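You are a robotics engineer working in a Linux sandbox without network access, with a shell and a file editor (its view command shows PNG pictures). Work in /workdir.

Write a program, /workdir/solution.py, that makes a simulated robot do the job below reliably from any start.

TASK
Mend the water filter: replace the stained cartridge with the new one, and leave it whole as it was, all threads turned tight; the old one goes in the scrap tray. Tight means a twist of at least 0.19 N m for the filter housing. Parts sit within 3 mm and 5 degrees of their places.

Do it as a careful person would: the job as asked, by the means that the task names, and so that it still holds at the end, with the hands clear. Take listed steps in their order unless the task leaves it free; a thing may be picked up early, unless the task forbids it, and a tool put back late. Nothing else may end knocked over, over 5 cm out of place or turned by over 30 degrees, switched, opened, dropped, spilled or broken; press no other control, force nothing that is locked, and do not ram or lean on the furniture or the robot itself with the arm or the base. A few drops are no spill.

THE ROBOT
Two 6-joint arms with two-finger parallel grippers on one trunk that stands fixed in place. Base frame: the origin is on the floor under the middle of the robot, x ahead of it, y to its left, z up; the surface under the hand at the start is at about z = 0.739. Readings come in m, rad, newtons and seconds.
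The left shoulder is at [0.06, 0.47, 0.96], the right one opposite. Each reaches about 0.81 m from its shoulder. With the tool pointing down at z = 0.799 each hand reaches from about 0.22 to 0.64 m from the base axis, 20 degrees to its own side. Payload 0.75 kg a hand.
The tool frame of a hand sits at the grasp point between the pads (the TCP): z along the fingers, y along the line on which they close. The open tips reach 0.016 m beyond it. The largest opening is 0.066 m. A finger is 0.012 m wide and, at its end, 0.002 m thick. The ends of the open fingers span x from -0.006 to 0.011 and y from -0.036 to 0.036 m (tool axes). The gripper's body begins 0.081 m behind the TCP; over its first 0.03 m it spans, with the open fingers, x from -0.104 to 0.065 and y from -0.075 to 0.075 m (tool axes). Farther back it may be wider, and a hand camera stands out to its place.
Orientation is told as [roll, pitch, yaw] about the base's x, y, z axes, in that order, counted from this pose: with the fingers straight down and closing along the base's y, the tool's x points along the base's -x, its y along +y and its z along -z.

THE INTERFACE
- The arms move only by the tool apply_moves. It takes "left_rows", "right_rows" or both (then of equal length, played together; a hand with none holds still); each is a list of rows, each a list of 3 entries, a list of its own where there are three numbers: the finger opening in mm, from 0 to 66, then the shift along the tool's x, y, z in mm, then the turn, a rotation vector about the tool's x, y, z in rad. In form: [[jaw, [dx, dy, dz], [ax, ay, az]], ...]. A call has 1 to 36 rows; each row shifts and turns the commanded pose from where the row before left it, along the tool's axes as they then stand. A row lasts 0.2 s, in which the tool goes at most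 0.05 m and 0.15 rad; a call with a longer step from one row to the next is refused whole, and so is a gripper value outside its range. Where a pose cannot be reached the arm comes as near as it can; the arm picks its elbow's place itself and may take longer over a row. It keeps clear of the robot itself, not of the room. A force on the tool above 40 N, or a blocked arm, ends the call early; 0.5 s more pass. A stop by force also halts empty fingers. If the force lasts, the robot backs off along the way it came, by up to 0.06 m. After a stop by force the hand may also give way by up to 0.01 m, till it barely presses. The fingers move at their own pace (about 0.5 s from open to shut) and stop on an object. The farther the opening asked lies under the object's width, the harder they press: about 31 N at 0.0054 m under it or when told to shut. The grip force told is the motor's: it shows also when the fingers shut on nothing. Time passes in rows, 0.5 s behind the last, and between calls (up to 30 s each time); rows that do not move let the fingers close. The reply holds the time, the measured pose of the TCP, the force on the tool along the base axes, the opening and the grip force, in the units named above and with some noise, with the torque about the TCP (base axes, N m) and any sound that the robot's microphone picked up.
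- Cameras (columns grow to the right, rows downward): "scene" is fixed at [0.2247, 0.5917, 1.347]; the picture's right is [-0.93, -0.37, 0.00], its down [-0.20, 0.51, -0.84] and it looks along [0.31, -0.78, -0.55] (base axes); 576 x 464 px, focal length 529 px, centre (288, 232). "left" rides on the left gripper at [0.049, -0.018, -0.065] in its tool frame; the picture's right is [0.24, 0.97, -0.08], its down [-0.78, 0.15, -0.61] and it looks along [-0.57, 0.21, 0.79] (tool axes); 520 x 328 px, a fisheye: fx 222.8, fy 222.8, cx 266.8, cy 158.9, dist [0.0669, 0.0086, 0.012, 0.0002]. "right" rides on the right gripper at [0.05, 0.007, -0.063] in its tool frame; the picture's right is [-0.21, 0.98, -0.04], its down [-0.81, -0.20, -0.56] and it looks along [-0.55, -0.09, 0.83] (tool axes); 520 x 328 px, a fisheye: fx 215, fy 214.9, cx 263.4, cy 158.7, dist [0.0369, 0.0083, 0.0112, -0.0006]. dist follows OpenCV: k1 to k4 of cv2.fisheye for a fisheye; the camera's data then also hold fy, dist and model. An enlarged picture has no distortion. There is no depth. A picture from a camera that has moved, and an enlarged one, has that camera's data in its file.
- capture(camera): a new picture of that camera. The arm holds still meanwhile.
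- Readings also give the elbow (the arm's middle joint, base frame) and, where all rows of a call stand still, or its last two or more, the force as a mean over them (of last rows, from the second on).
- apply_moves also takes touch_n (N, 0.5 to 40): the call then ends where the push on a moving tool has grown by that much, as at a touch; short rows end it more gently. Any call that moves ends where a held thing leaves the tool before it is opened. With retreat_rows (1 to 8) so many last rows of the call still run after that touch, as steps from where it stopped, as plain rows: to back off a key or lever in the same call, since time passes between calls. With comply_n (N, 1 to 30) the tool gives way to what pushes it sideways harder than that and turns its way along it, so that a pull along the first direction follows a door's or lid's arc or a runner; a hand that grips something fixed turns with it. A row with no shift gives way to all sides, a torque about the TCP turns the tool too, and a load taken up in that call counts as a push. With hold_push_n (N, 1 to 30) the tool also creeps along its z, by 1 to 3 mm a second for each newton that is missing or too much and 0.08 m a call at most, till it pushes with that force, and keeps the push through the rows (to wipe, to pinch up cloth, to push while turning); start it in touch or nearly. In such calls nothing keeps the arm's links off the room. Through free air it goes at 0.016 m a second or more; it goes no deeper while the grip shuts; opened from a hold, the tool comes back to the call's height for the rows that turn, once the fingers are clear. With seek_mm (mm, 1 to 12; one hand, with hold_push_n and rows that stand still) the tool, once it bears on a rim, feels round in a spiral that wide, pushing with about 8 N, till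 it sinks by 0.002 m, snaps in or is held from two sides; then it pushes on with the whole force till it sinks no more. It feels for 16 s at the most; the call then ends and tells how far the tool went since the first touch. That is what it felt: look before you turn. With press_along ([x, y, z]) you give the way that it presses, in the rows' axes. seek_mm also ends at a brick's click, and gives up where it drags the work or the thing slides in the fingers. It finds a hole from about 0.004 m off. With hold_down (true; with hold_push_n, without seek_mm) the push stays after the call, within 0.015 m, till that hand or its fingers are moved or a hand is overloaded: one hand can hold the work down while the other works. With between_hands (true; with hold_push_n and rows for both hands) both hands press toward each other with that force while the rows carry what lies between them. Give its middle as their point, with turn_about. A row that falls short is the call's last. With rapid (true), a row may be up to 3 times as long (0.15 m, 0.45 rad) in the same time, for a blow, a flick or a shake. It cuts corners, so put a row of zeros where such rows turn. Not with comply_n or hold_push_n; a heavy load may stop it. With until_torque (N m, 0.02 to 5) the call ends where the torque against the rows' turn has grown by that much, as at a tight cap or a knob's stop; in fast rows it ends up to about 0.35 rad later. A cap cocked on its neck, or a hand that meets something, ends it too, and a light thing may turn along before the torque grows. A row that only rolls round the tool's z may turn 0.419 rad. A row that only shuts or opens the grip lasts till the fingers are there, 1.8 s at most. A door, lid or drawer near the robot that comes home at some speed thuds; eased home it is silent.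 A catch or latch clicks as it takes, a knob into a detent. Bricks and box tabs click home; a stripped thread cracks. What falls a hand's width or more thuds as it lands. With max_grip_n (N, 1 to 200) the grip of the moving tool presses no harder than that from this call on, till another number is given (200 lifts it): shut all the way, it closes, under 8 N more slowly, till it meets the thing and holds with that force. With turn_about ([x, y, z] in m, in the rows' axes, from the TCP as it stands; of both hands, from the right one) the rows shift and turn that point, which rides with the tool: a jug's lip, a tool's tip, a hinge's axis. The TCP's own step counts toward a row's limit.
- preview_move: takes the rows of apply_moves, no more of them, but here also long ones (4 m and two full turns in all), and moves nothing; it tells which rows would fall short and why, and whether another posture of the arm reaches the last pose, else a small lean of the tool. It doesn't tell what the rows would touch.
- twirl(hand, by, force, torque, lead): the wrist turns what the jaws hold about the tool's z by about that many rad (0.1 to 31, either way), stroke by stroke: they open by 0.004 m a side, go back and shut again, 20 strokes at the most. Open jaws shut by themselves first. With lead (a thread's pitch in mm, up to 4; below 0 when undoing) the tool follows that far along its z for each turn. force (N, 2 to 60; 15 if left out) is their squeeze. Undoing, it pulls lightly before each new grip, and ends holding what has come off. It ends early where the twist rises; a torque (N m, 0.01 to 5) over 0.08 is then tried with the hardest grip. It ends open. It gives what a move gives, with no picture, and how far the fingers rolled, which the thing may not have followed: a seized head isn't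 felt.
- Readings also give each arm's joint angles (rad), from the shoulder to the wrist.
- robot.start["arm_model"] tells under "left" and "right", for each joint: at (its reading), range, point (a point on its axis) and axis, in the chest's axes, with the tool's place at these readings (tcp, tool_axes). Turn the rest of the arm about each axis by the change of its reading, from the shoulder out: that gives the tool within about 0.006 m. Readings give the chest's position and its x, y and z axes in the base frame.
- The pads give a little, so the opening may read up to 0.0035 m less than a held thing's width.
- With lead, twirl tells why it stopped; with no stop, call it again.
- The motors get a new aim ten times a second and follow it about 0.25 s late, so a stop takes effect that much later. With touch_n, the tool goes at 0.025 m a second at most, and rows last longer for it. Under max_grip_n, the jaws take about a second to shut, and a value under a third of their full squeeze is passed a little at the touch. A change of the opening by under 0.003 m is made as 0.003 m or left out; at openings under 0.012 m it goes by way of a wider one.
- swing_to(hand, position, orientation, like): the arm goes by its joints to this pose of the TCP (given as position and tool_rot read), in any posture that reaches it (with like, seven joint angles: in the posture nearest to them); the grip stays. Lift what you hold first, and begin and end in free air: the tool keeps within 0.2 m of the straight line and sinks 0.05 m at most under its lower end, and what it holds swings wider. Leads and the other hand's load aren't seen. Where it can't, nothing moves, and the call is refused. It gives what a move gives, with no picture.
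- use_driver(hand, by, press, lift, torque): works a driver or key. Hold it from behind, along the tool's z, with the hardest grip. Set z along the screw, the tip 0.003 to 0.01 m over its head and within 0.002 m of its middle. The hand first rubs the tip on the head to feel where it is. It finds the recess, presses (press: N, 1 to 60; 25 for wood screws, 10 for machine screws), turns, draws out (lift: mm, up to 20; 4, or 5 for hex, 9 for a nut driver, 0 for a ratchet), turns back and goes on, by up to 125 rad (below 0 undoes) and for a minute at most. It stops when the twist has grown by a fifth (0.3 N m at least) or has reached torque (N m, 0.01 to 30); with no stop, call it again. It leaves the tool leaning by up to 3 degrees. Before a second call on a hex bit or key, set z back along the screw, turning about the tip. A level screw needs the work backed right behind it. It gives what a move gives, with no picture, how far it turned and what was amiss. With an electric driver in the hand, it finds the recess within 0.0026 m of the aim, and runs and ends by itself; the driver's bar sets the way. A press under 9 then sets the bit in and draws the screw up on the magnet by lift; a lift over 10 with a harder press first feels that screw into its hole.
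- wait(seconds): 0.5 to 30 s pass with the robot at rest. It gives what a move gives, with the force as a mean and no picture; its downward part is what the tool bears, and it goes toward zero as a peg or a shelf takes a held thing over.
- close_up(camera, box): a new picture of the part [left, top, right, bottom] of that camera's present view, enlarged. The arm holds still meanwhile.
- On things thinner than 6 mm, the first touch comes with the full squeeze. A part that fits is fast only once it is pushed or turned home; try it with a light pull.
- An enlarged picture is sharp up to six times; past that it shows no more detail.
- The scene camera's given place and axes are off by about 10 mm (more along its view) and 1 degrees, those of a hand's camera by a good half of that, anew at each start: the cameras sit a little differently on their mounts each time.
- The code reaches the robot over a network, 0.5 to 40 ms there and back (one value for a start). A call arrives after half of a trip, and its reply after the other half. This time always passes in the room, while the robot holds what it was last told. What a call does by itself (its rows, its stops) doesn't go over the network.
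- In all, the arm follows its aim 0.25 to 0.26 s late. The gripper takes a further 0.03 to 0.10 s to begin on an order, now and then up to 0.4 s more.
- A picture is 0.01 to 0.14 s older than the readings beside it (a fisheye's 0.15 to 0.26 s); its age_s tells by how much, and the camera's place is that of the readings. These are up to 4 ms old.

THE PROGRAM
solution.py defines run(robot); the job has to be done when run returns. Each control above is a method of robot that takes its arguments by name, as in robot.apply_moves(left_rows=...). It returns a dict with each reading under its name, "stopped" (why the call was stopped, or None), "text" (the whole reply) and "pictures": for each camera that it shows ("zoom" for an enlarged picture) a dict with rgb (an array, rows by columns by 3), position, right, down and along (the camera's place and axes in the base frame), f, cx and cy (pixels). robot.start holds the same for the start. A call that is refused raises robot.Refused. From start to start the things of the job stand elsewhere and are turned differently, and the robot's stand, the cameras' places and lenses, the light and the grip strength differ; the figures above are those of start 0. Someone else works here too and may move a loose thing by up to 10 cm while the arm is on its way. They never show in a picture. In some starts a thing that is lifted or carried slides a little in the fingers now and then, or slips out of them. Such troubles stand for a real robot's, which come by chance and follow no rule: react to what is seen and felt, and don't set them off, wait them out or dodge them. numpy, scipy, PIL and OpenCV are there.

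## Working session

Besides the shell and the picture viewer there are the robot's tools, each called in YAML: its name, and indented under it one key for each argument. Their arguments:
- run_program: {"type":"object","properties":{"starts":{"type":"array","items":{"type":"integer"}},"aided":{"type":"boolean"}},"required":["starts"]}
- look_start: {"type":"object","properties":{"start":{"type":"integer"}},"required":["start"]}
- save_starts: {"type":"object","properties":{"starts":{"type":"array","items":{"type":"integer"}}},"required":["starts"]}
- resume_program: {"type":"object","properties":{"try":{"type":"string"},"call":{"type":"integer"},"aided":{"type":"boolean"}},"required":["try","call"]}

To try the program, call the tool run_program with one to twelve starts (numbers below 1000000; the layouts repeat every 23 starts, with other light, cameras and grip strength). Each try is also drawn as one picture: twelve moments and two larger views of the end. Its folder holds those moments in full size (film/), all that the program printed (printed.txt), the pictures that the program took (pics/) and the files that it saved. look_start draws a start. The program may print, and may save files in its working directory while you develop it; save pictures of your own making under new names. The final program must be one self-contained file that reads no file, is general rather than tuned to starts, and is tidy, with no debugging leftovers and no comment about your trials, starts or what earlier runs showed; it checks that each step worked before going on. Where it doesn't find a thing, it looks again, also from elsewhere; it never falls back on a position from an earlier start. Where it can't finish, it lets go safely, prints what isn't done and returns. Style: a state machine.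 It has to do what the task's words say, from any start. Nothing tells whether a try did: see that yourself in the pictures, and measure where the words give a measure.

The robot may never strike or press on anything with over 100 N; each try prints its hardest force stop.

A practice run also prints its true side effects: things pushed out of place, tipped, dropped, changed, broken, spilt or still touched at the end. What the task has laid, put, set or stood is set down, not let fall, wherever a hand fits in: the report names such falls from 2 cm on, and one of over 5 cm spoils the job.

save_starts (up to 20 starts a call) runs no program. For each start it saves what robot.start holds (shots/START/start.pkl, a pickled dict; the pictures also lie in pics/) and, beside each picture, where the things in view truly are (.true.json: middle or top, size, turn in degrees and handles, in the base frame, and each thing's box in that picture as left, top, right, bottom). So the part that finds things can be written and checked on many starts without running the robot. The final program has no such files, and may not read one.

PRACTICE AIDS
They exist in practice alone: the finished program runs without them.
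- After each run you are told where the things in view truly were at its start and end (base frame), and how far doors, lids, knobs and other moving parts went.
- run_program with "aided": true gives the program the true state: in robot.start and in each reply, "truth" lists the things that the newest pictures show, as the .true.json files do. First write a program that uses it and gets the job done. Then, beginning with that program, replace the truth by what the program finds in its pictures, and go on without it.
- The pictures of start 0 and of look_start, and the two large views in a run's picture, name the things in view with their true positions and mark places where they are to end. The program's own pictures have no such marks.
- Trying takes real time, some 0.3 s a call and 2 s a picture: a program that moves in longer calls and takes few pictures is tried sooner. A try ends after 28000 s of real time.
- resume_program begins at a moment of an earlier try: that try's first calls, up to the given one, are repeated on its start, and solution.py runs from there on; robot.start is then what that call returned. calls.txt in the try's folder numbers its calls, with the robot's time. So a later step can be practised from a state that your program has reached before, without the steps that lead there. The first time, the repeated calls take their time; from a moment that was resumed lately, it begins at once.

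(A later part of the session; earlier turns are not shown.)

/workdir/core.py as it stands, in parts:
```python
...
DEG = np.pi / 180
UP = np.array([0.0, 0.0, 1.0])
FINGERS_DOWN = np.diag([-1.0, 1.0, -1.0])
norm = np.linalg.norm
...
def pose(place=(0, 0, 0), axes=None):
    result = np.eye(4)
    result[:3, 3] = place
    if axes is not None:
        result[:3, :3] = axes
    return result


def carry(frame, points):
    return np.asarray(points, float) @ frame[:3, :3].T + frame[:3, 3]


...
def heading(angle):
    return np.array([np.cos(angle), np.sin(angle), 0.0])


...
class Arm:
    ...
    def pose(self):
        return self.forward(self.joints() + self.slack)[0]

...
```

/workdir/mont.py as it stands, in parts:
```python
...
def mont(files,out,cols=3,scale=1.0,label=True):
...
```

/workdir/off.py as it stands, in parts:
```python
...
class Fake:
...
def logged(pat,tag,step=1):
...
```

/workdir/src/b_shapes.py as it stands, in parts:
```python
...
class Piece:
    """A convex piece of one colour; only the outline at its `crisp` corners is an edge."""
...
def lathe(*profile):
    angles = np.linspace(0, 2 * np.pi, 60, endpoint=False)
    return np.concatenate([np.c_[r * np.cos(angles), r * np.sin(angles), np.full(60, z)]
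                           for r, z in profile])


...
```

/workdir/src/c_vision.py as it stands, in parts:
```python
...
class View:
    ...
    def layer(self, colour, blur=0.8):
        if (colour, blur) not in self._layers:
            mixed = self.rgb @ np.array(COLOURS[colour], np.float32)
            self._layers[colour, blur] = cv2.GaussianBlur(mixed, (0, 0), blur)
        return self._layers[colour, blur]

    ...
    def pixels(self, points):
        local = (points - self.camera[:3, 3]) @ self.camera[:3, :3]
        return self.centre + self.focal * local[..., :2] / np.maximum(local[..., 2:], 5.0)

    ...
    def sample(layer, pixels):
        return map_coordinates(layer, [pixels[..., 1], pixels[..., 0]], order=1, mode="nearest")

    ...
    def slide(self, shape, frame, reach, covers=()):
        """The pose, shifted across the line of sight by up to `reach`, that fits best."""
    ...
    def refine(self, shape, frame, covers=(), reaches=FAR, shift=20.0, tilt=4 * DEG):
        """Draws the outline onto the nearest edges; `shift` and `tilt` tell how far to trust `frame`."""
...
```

run_program:
  starts: [116,118,120]

```text
start 116: the program ran to its end; ended at 555 s after 407 calls; force stops 0; side effects: none; picture: runs/024_start116/film.png
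truly, at the start (base frame, m): new cartridge middle [0.459, -0.201, 0.796], turned -101.0 degrees; filter housing middle [0.463, -0.073, 0.842], turned -92.0 degrees; stained cartridge middle [0.463, -0.073, 0.83], turned -92.0 degrees; scrap top [0.447, 0.217, 0.746], turned -90.0 degrees; water filter middle [0.474, -0.012, 0.839], turned -92.0 degrees; scrap tray middle [0.447, 0.217, 0.76], turned -90.0 degrees
truly, at the end (base frame, m): new cartridge middle [0.462, -0.072, 0.831], turned -88.0 degrees; centring cap middle [0.523, -0.361, 0.753], turned -16.0 degrees; filter housing middle [0.388, -0.307, 0.808], turned 110.0 degrees; stained cartridge middle [0.439, 0.212, 0.766], turned 0.0 degrees; scrap top [0.447, 0.217, 0.746], turned -90.0 degrees; scrap tray middle [0.447, 0.217, 0.76], turned -90.0 degrees; top nut middle [0.439, 0.468, 0.751], turned -78.0 degrees; water filter middle [0.473, -0.013, 0.839], turned -93.0 degrees; thrust collar middle [0.45, 0.539, 0.747], turned -39.0 degrees
park: the right arm was stopped: stopped in row 18 (right hand): the held thing left the tool; the commanded pose is now the measured one
fit_cap: the centring cap is not seen where it was
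fit_cap: the centring cap is not seen where it was
fit_cap: the centring cap is not seen where it was
fit_cap: the centring cap is not seen where it was
fit_cap: the centring cap is not seen where it was
fit_cap: the centring cap is not seen where it was
fit_cap: the centring cap is not seen where it was
fit_cap: the centring cap is not seen where it was
fit_cap: the centring cap is not seen where it was
fit_cap: the centring cap is not seen where it was
fit_cap: the centring cap is not seen where it was
fit_cap: the centring cap is not seen where it was
fit_cap: the centring cap is not seen where it was
Not done: the filter is not closed tight over the new cartridge.
The stained cartridge is in the tray.
The new cartridge is on the filter.
The centring cap is out of sight.
The housing is standing on the table.

start 118: the program ran to its end; ended at 564 s after 434 calls; force stops 0; side effects: none; picture: runs/024_start118/film.png
truly, at the start (base frame, m): new cartridge middle [0.281, -0.221, 0.786], turned -78.0 degrees; filter housing middle [0.371, -0.132, 0.831], turned -92.0 degrees; stained cartridge middle [0.371, -0.132, 0.819], turned -92.0 degrees; scrap top [0.489, 0.16, 0.737], turned -81.0 degrees; water filter middle [0.381, -0.073, 0.828], turned -92.0 degrees; scrap tray middle [0.489, 0.16, 0.751], turned -81.0 degrees; leaflet middle [0.613, -0.211, 0.858], turned -88.0 degrees; top nut middle [0.456, 0.4, 0.741], turned -82.0 degrees
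truly, at the end (base frame, m): new cartridge middle [0.371, -0.132, 0.819], turned -79.0 degrees; filter housing middle [0.371, -0.132, 0.831], turned -122.0 degrees; stained cartridge middle [0.478, 0.158, 0.756], turned 9.0 degrees; scrap top [0.489, 0.16, 0.737], turned -81.0 degrees; water filter middle [0.381, -0.073, 0.828], turned -92.0 degrees; scrap tray middle [0.489, 0.16, 0.751], turned -81.0 degrees; leaflet middle [0.613, -0.211, 0.858], turned -88.0 degrees; top nut middle [0.456, 0.4, 0.741], turned -82.0 degrees; thrust collar middle [0.378, 0.448, 0.738], turned -84.0 degrees; crank grip middle [0.5, 0.492, 0.752], turned -98.0 degrees; sample bag middle [0.481, -0.574, 0.821]
The housing is tightened with 0.36 N m.
The filter is mended and the stained cartridge is in the scrap tray.

start 120: the program ran to its end; ended at 560 s after 426 calls; force stops 0; side effects: none; picture: runs/024_start120/film.png
truly, at the start (base frame, m): new cartridge middle [0.459, -0.221, 0.79], turned 56.0 degrees; centring cap middle [0.382, -0.094, 0.888], turned -102.0 degrees; filter housing middle [0.382, -0.094, 0.839], turned -102.0 degrees; stained cartridge middle [0.382, -0.094, 0.826], turned -102.0 degrees; scrap top [0.443, 0.188, 0.735], turned -79.0 degrees; scrap tray middle [0.443, 0.188, 0.748], turned -79.0 degrees; water filter middle [0.405, -0.033, 0.835], turned -102.0 degrees; leaflet middle [0.666, 0.066, 0.866], turned -93.0 degrees
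truly, at the end (base frame, m): new cartridge middle [0.383, -0.094, 0.826], turned 75.0 degrees; centring cap middle [0.382, -0.094, 0.888], turned -101.0 degrees; filter housing middle [0.383, -0.094, 0.839], turned 83.0 degrees; stained cartridge middle [0.433, 0.184, 0.757], turned 11.0 degrees; scrap top [0.443, 0.188, 0.735], turned -79.0 degrees; scrap tray middle [0.443, 0.188, 0.748], turned -79.0 degrees; water filter middle [0.405, -0.033, 0.835], turned -102.0 degrees; top nut middle [0.324, 0.479, 0.741], turned -67.0 degrees; thrust collar middle [0.321, 0.538, 0.737], turned -76.0 degrees; sample bag middle [0.568, -0.5, 0.818]
The housing is tightened with 0.36 N m.
The filter is mended and the stained cartridge is in the scrap tray.
```

View /tmp/a.png

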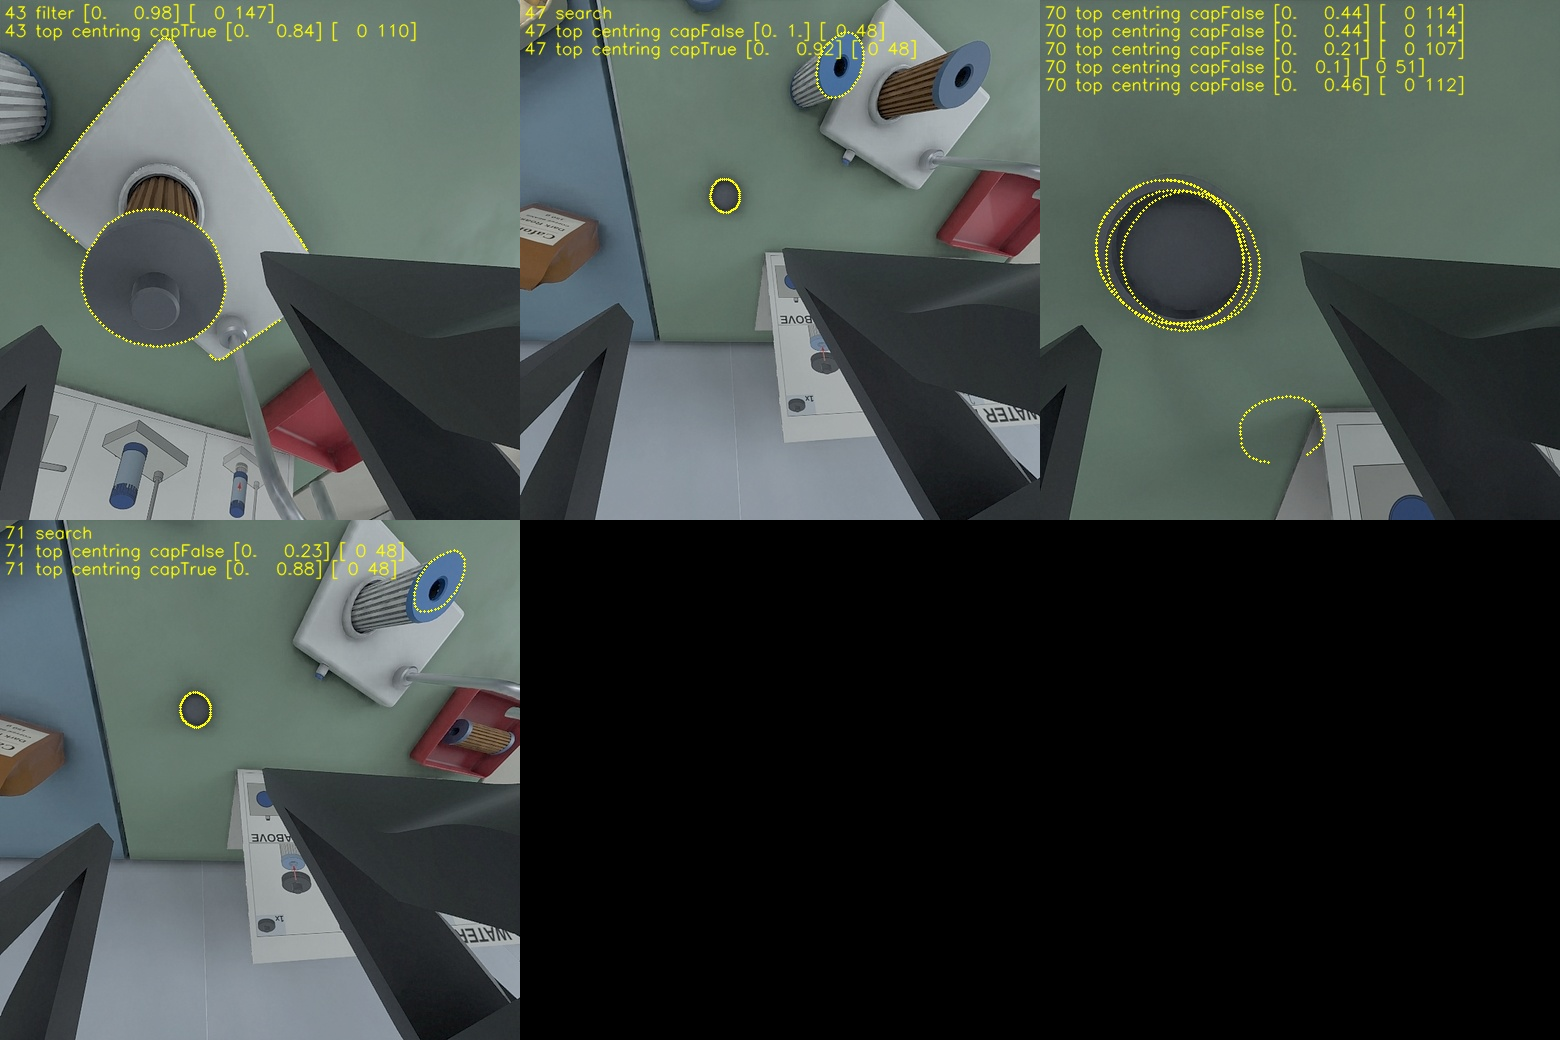

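```bash
cd /workdir && ls runs/024_start116 runs/024_start116/pics | head -20; grep -n "left the tool" runs/024_start116/calls.txt | cut -c1-300; sed -n '168,176p' runs/024_start116/calls.txt | cut -c1-200; ls runs/024_start116/pics | tail -8; cat mont.py
```

```text
runs/024_start116:
calls.txt
film
film.png
pics
printed.txt
solution.py

runs/024_start116/pics:
000_left.json
000_left.png
000_right.json
000_right.png
000_scene.json
000_scene.png
004_zoom.json
004_zoom.png
008_zoom.json
008_zoom.png
011_zoom.json
168 232.8 s wait
169 232.8 s close_up
170 233.8 s wait
171 233.8 s close_up
172 238.3 s apply_moves
173 239.9 s wait
174 241.2 s apply_moves
175 243.1 s apply_moves
176 244.0 s apply_moves
431_zoom.json
431_zoom.png
435_zoom.json
435_zoom.png
442_zoom.json
442_zoom.png
445_zoom.json
445_zoom.png
import sys
from PIL import Image, ImageDraw
def mont(files,out,cols=3,scale=1.0,label=True):
    ims=[Image.open(f).convert('RGB') if isinstance(f,str) else Image.fromarray(f) for f in files]
    ims=[i.resize((int(i.width*scale),int(i.height*scale)),Image.LANCZOS) for i in ims]
    w=max(i.width for i in ims);h=max(i.height for i in ims)
    rows=(len(ims)+cols-1)//cols
    W=Image.new('RGB',(w*cols,h*rows))
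    for k,i in enumerate(ims):
        W.paste(i,(w*(k%cols),h*(k//cols)))
        if label and isinstance(files[k],str): ImageDraw.Draw(W).text((w*(k%cols)+3,h*(k//cols)+3),'/'.join(files[k].split('/')[-3::2]),fill=(255,255,0))
    W.save(out)
if __name__=='__main__':
    mont(sys.argv[4:],sys.argv[1],int(sys.argv[2]),float(sys.argv[3]))
```

```bash
cd /workdir && cat > t2.py <<'EOF'
from off import *
from PIL import Image
ims=[]
def crop(a,cx,cy,r=120):
    c=a[max(cy-r,0):cy+r,max(cx-r,0):cx+r].astype(float)
    return cv2.resize(np.clip((c-c.min())/(np.percentile(c,90)-c.min())*230,0,255).astype(np.uint8),(400,400),interpolation=cv2.INTER_CUBIC)
F=Fake('023_start123')
for n in (70,72): ims.append(crop(np.asarray(F.pics[n][2]['pictures']['zoom']['rgb']),145,250))
for n in (435,445): ims.append(crop(np.asarray(Image.open(f'runs/024_start116/pics/{n}_zoom.png').convert('RGB')),160,250,140))
k=0
for pat in ('023_start115','023_start117','023_start126','022_start123'):
    L=[x for x in logged(pat,'top centring capTrue') if x[4][2,3]<780]
    run,n,t,shape,frame,v=L[-1]
    c=v.pixels(carry(frame,UP*10)).astype(int); ims.append(crop(v.rgb,*c))
mont(ims,'/tmp/a.png',4)
EOF
python t2.py
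```

```text
(no output)
```

View /tmp/a.png

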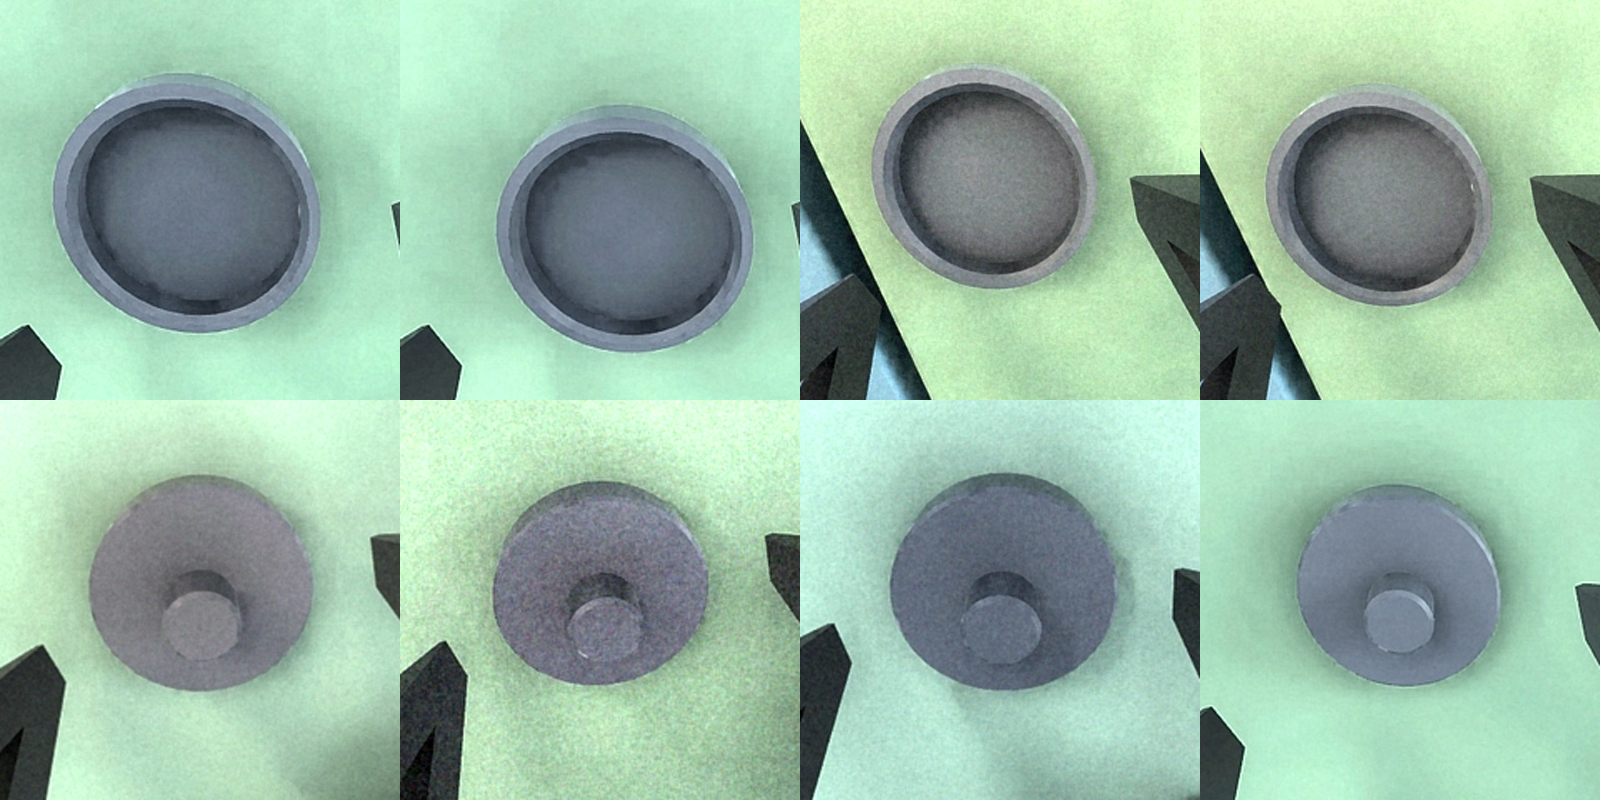

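```bash
cd /workdir && cat > t2.py <<'EOF'
from off import *
seen=set(); ims=[]
def test(v,frame,r,z,col):
    H=[Piece("dark", lathe((r, z))), Piece(col, lathe((23.8, 0)))]
    f=frame@pose(UP*22.5,FINGERS_DOWN)
    return H,v.refine(H,v.slide(H,f,20.0),tilt=0.2*DEG)
for pat,tag,step in (('023_start123','top centring capFalse',5),('01[78]_*','top centring capTrue',7)):
  for run,n,t,shape,frame,v in logged(pat,tag,step):
    if (run,n) in seen or frame[2,3]>790 or norm(frame[:3,3]-v.camera[:3,3])>200: continue
    seen.add((run,n))
    if pat[1]=='2': frame=frame.copy(); frame[:3,3]=(555,-258,732)
    res=[test(v,frame,r,z,c) for r,z,c in ((21.3,0,'grey'),(20.5,2,'grey'),(20,3,'grey'),(19.9,4,'grey'),(19.9,2.5,'grey'))]
    print(run,n,*[f'{f.shares} {f.pose[2,3]-frame[2,3]:.0f}' for H,f in res],res[1][1].counts)
    if pat[1]=='2' and len(ims)<1:
        f=res[2][1].pose
        rs=np.arange(14,27,.5)
        for a in range(0,360,90):
            print(a,np.round(-v.sample(v.layer('dark'),v.pixels(carry(f,np.outer(rs,heading(a*DEG)))))).astype(int))
        ims.append(1)
EOF
python t2.py
```

```text
023_start123 70 [0.17 0.99] 21 [0.5  0.99] 21 [0.15 0.99] 21 [0.16 0.99] 21 [0.15 0.99] 21 [103 122]
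0 [31 30 30 30 29 28 26 25 21 18 17 16 15 18 21 27 41 41 41 41 43 43 42 50 52 51]
90 [28 28 28 28 27 27 27 27 26 24 23 23 29 32 32 36 42 42 42 41 44 45 46 47 47 47]
180 [24 23 21 18 14 14 15 16 16 16 22 34 37 38 39 38 36 37 37 41 50 54 53 54 55 56]
270 [29 28 26 23 20 19 18 17 20 21 22 24 30 32 33 35 39 39 39 40 47 46 48 49 50 51]
023_start123 72 [0.24 1.  ] 21 [0.48 1.  ] 21 [0.12 1.  ] 21 [0.14 1.  ] 21 [0.13 1.  ] 21 [ 98 116]
023_start123 78 [0.41 0.65] 20 [0.51 0.8 ] 20 [0.62 0.22] 22 [0.14 0.8 ] 20 [0.16 0.8 ] 20 [112 123]
023_start123 84 [0.52 0.71] 21 [0.49 0.83] 20 [0.14 0.83] 20 [0.37 0.25] 21 [0.16 0.83] 20 [108 128]
023_start123 86 [0.5 0.7] 21 [0.51 0.87] 20 [0.16 0.87] 20 [0.35 0.29] 21 [0.16 0.87] 21 [102 121]
023_start123 90 [0.5  0.86] 21 [0.48 0.91] 21 [0.14 0.91] 21 [0.13 0.91] 21 [0.16 0.91] 21 [102 120]
023_start123 92 [0.52 0.78] 21 [0.5  0.89] 21 [0.16 0.89] 21 [0.17 0.89] 21 [0.18 0.89] 21 [103 122]
023_start123 94 [0.51 0.79] 21 [0.49 0.91] 21 [0.14 0.91] 21 [0.14 0.91] 21 [0.16 0.91] 21 [ 98 116]
023_start123 100 [0.44 0.63] 20 [0.45 0.74] 20 [0.48 0.13] 21 [0.37 0.1 ] 22 [0.42 0.16] 21 [103 121]
023_start123 102 [0.33 1.  ] 21 [0.47 1.  ] 21 [0.16 1.  ] 21 [0.14 1.  ] 21 [0.16 1.  ] 21 [ 99 117]
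023_start123 104 [0.04 0.98] 20 [0.54 0.98] 20 [0.18 0.98] 20 [0.15 0.98] 20 [0.18 0.98] 20 [106 125]
023_start123 106 [0.41 0.98] 21 [0.48 0.98] 21 [0.16 0.98] 21 [0.17 0.98] 21 [0.18 0.98] 21 [ 98 116]
018_start56 68 [0.09 0.43] 18 [0.12 0.46] 17 [0.08 0.47] 17 [0.06 0.46] 17 [0.09 0.47] 17 [81 95]
018_start73 63 [0.31 0.21] 19 [0.27 0.16] 20 [0.22 0.19] 21 [0.21 0.15] 22 [0.21 0.25] 20 [103 122]
```

```bash
cd /workdir && cat > t2.py <<'EOF'
from off import *
seen=set(); ims=[]
SK=lathe((23.2, 11.4), (23.8, 10.8), (23.8, 0))
S=[[Piece('grey', lathe((23.8, 0)))],[Piece('grey',SK,lambda c:c[:,2]<1)],[Piece('grey',SK)]]
def ratio(v,f):
    a,b=(v.sample(v.layer('dark'),v.pixels(carry(f,lathe((r,0))))) for r in (17,22.7))
    return np.median(a/b)
for pat,tag,step in (('023_start123','top centring capFalse',5),('01[78]_*','top centring capTrue',2)):
  for run,n,t,shape,frame,v in logged(pat,tag,step):
    key=(run,n if pat[1]=='2' else 0)
    if key in seen or frame[2,3]>790 or norm(frame[:3,3]-v.camera[:3,3])>200: continue
    seen.add(key)
    if pat[1]=='2': frame=frame.copy(); frame[:3,3]=(555,-258,732)
    f=frame@pose(UP*22.5,FINGERS_DOWN)
    res=[v.refine(H,v.slide(H,f,20.0),tilt=0.2*DEG) for H in S]
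    print(run,n,*[f'{f.shares} {f.counts} z{f.pose[2,3]-frame[2,3]:.0f} r{ratio(v,f.pose):.2f} |' for f in res])
EOF
python t2.py
```

```text
023_start123 70 [0.99] [122] z21 r0.54 | [0.95] [88] z21 r0.54 | [0.88] [124] z21 r0.54 |
023_start123 72 [1.] [116] z21 r0.57 | [0.99] [80] z21 r0.57 | [0.88] [119] z21 r0.57 |
023_start123 78 [0.58] [116] z17 r0.60 | [0.95] [82] z20 r0.57 | [0.87] [127] z20 r0.58 |
023_start123 84 [0.83] [128] z20 r0.55 | [0.97] [89] z20 r0.55 | [0.89] [132] z20 r0.54 |
023_start123 86 [0.87] [121] z20 r0.54 | [0.95] [85] z20 r0.55 | [0.9] [124] z20 r0.56 |
023_start123 90 [0.58] [113] z17 r0.64 | [0.99] [84] z21 r0.54 | [0.89] [123] z20 r0.54 |
023_start123 92 [0.89] [122] z21 r0.52 | [0.99] [84] z21 r0.52 | [0.9] [125] z20 r0.53 |
023_start123 94 [0.91] [116] z21 r0.55 | [0.98] [81] z21 r0.55 | [0.87] [119] z21 r0.56 |
023_start123 100 [0.6] [113] z17 r0.66 | [0.95] [79] z20 r0.57 | [0.86] [125] z20 r0.58 |
023_start123 102 [1.] [117] z21 r0.55 | [0.99] [83] z21 r0.55 | [0.88] [119] z21 r0.55 |
023_start123 104 [0.98] [126] z20 r0.53 | [0.98] [88] z20 r0.53 | [0.89] [128] z20 r0.54 |
023_start123 106 [0.98] [116] z21 r0.56 | [0.99] [80] z21 r0.56 | [0.86] [118] z21 r0.56 |
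018_start55 99 [0.56] [97] z13 r0.93 | [0.92] [66] z11 r0.94 | [0.92] [96] z11 r0.95 |
018_start56 65 [0.77] [39] z29 r1.14 | [1.] [15] z10 r1.01 | [0.86] [42] z12 r1.01 |
018_start70 64 [0.59] [88] z14 r0.99 | [0.92] [59] z11 r0.94 | [0.78] [87] z11 r0.94 |
018_start72 66 [0.53] [81] z15 r0.95 | [0.87] [52] z12 r0.94 | [0.73] [79] z11 r0.95 |
018_start73 60 [0.81] [93] z12 r0.96 | [1.] [68] z12 r0.96 | [0.96] [94] z12 r0.95 |
018_start76 41 [0.58] [72] z14 r0.96 | [1.] [46] z11 r0.95 | [1.] [72] z11 r0.95 |
018_start77 72 [0.58] [83] z13 r0.94 | [0.94] [53] z10 r0.95 | [0.93] [82] z10 r0.95 |
018_start78 62 [0.6] [77] z16 r0.96 | [0.8] [49] z11 r0.94 | [0.77] [75] z11 r0.94 |
018_start79 74 [0.71] [84] z12 r0.95 | [0.85] [60] z12 r0.95 | [0.68] [85] z12 r0.95 |
018_start80 62 [0.55] [93] z15 r0.93 | [1.] [60] z11 r0.95 | [0.99] [92] z11 r0.95 |
```

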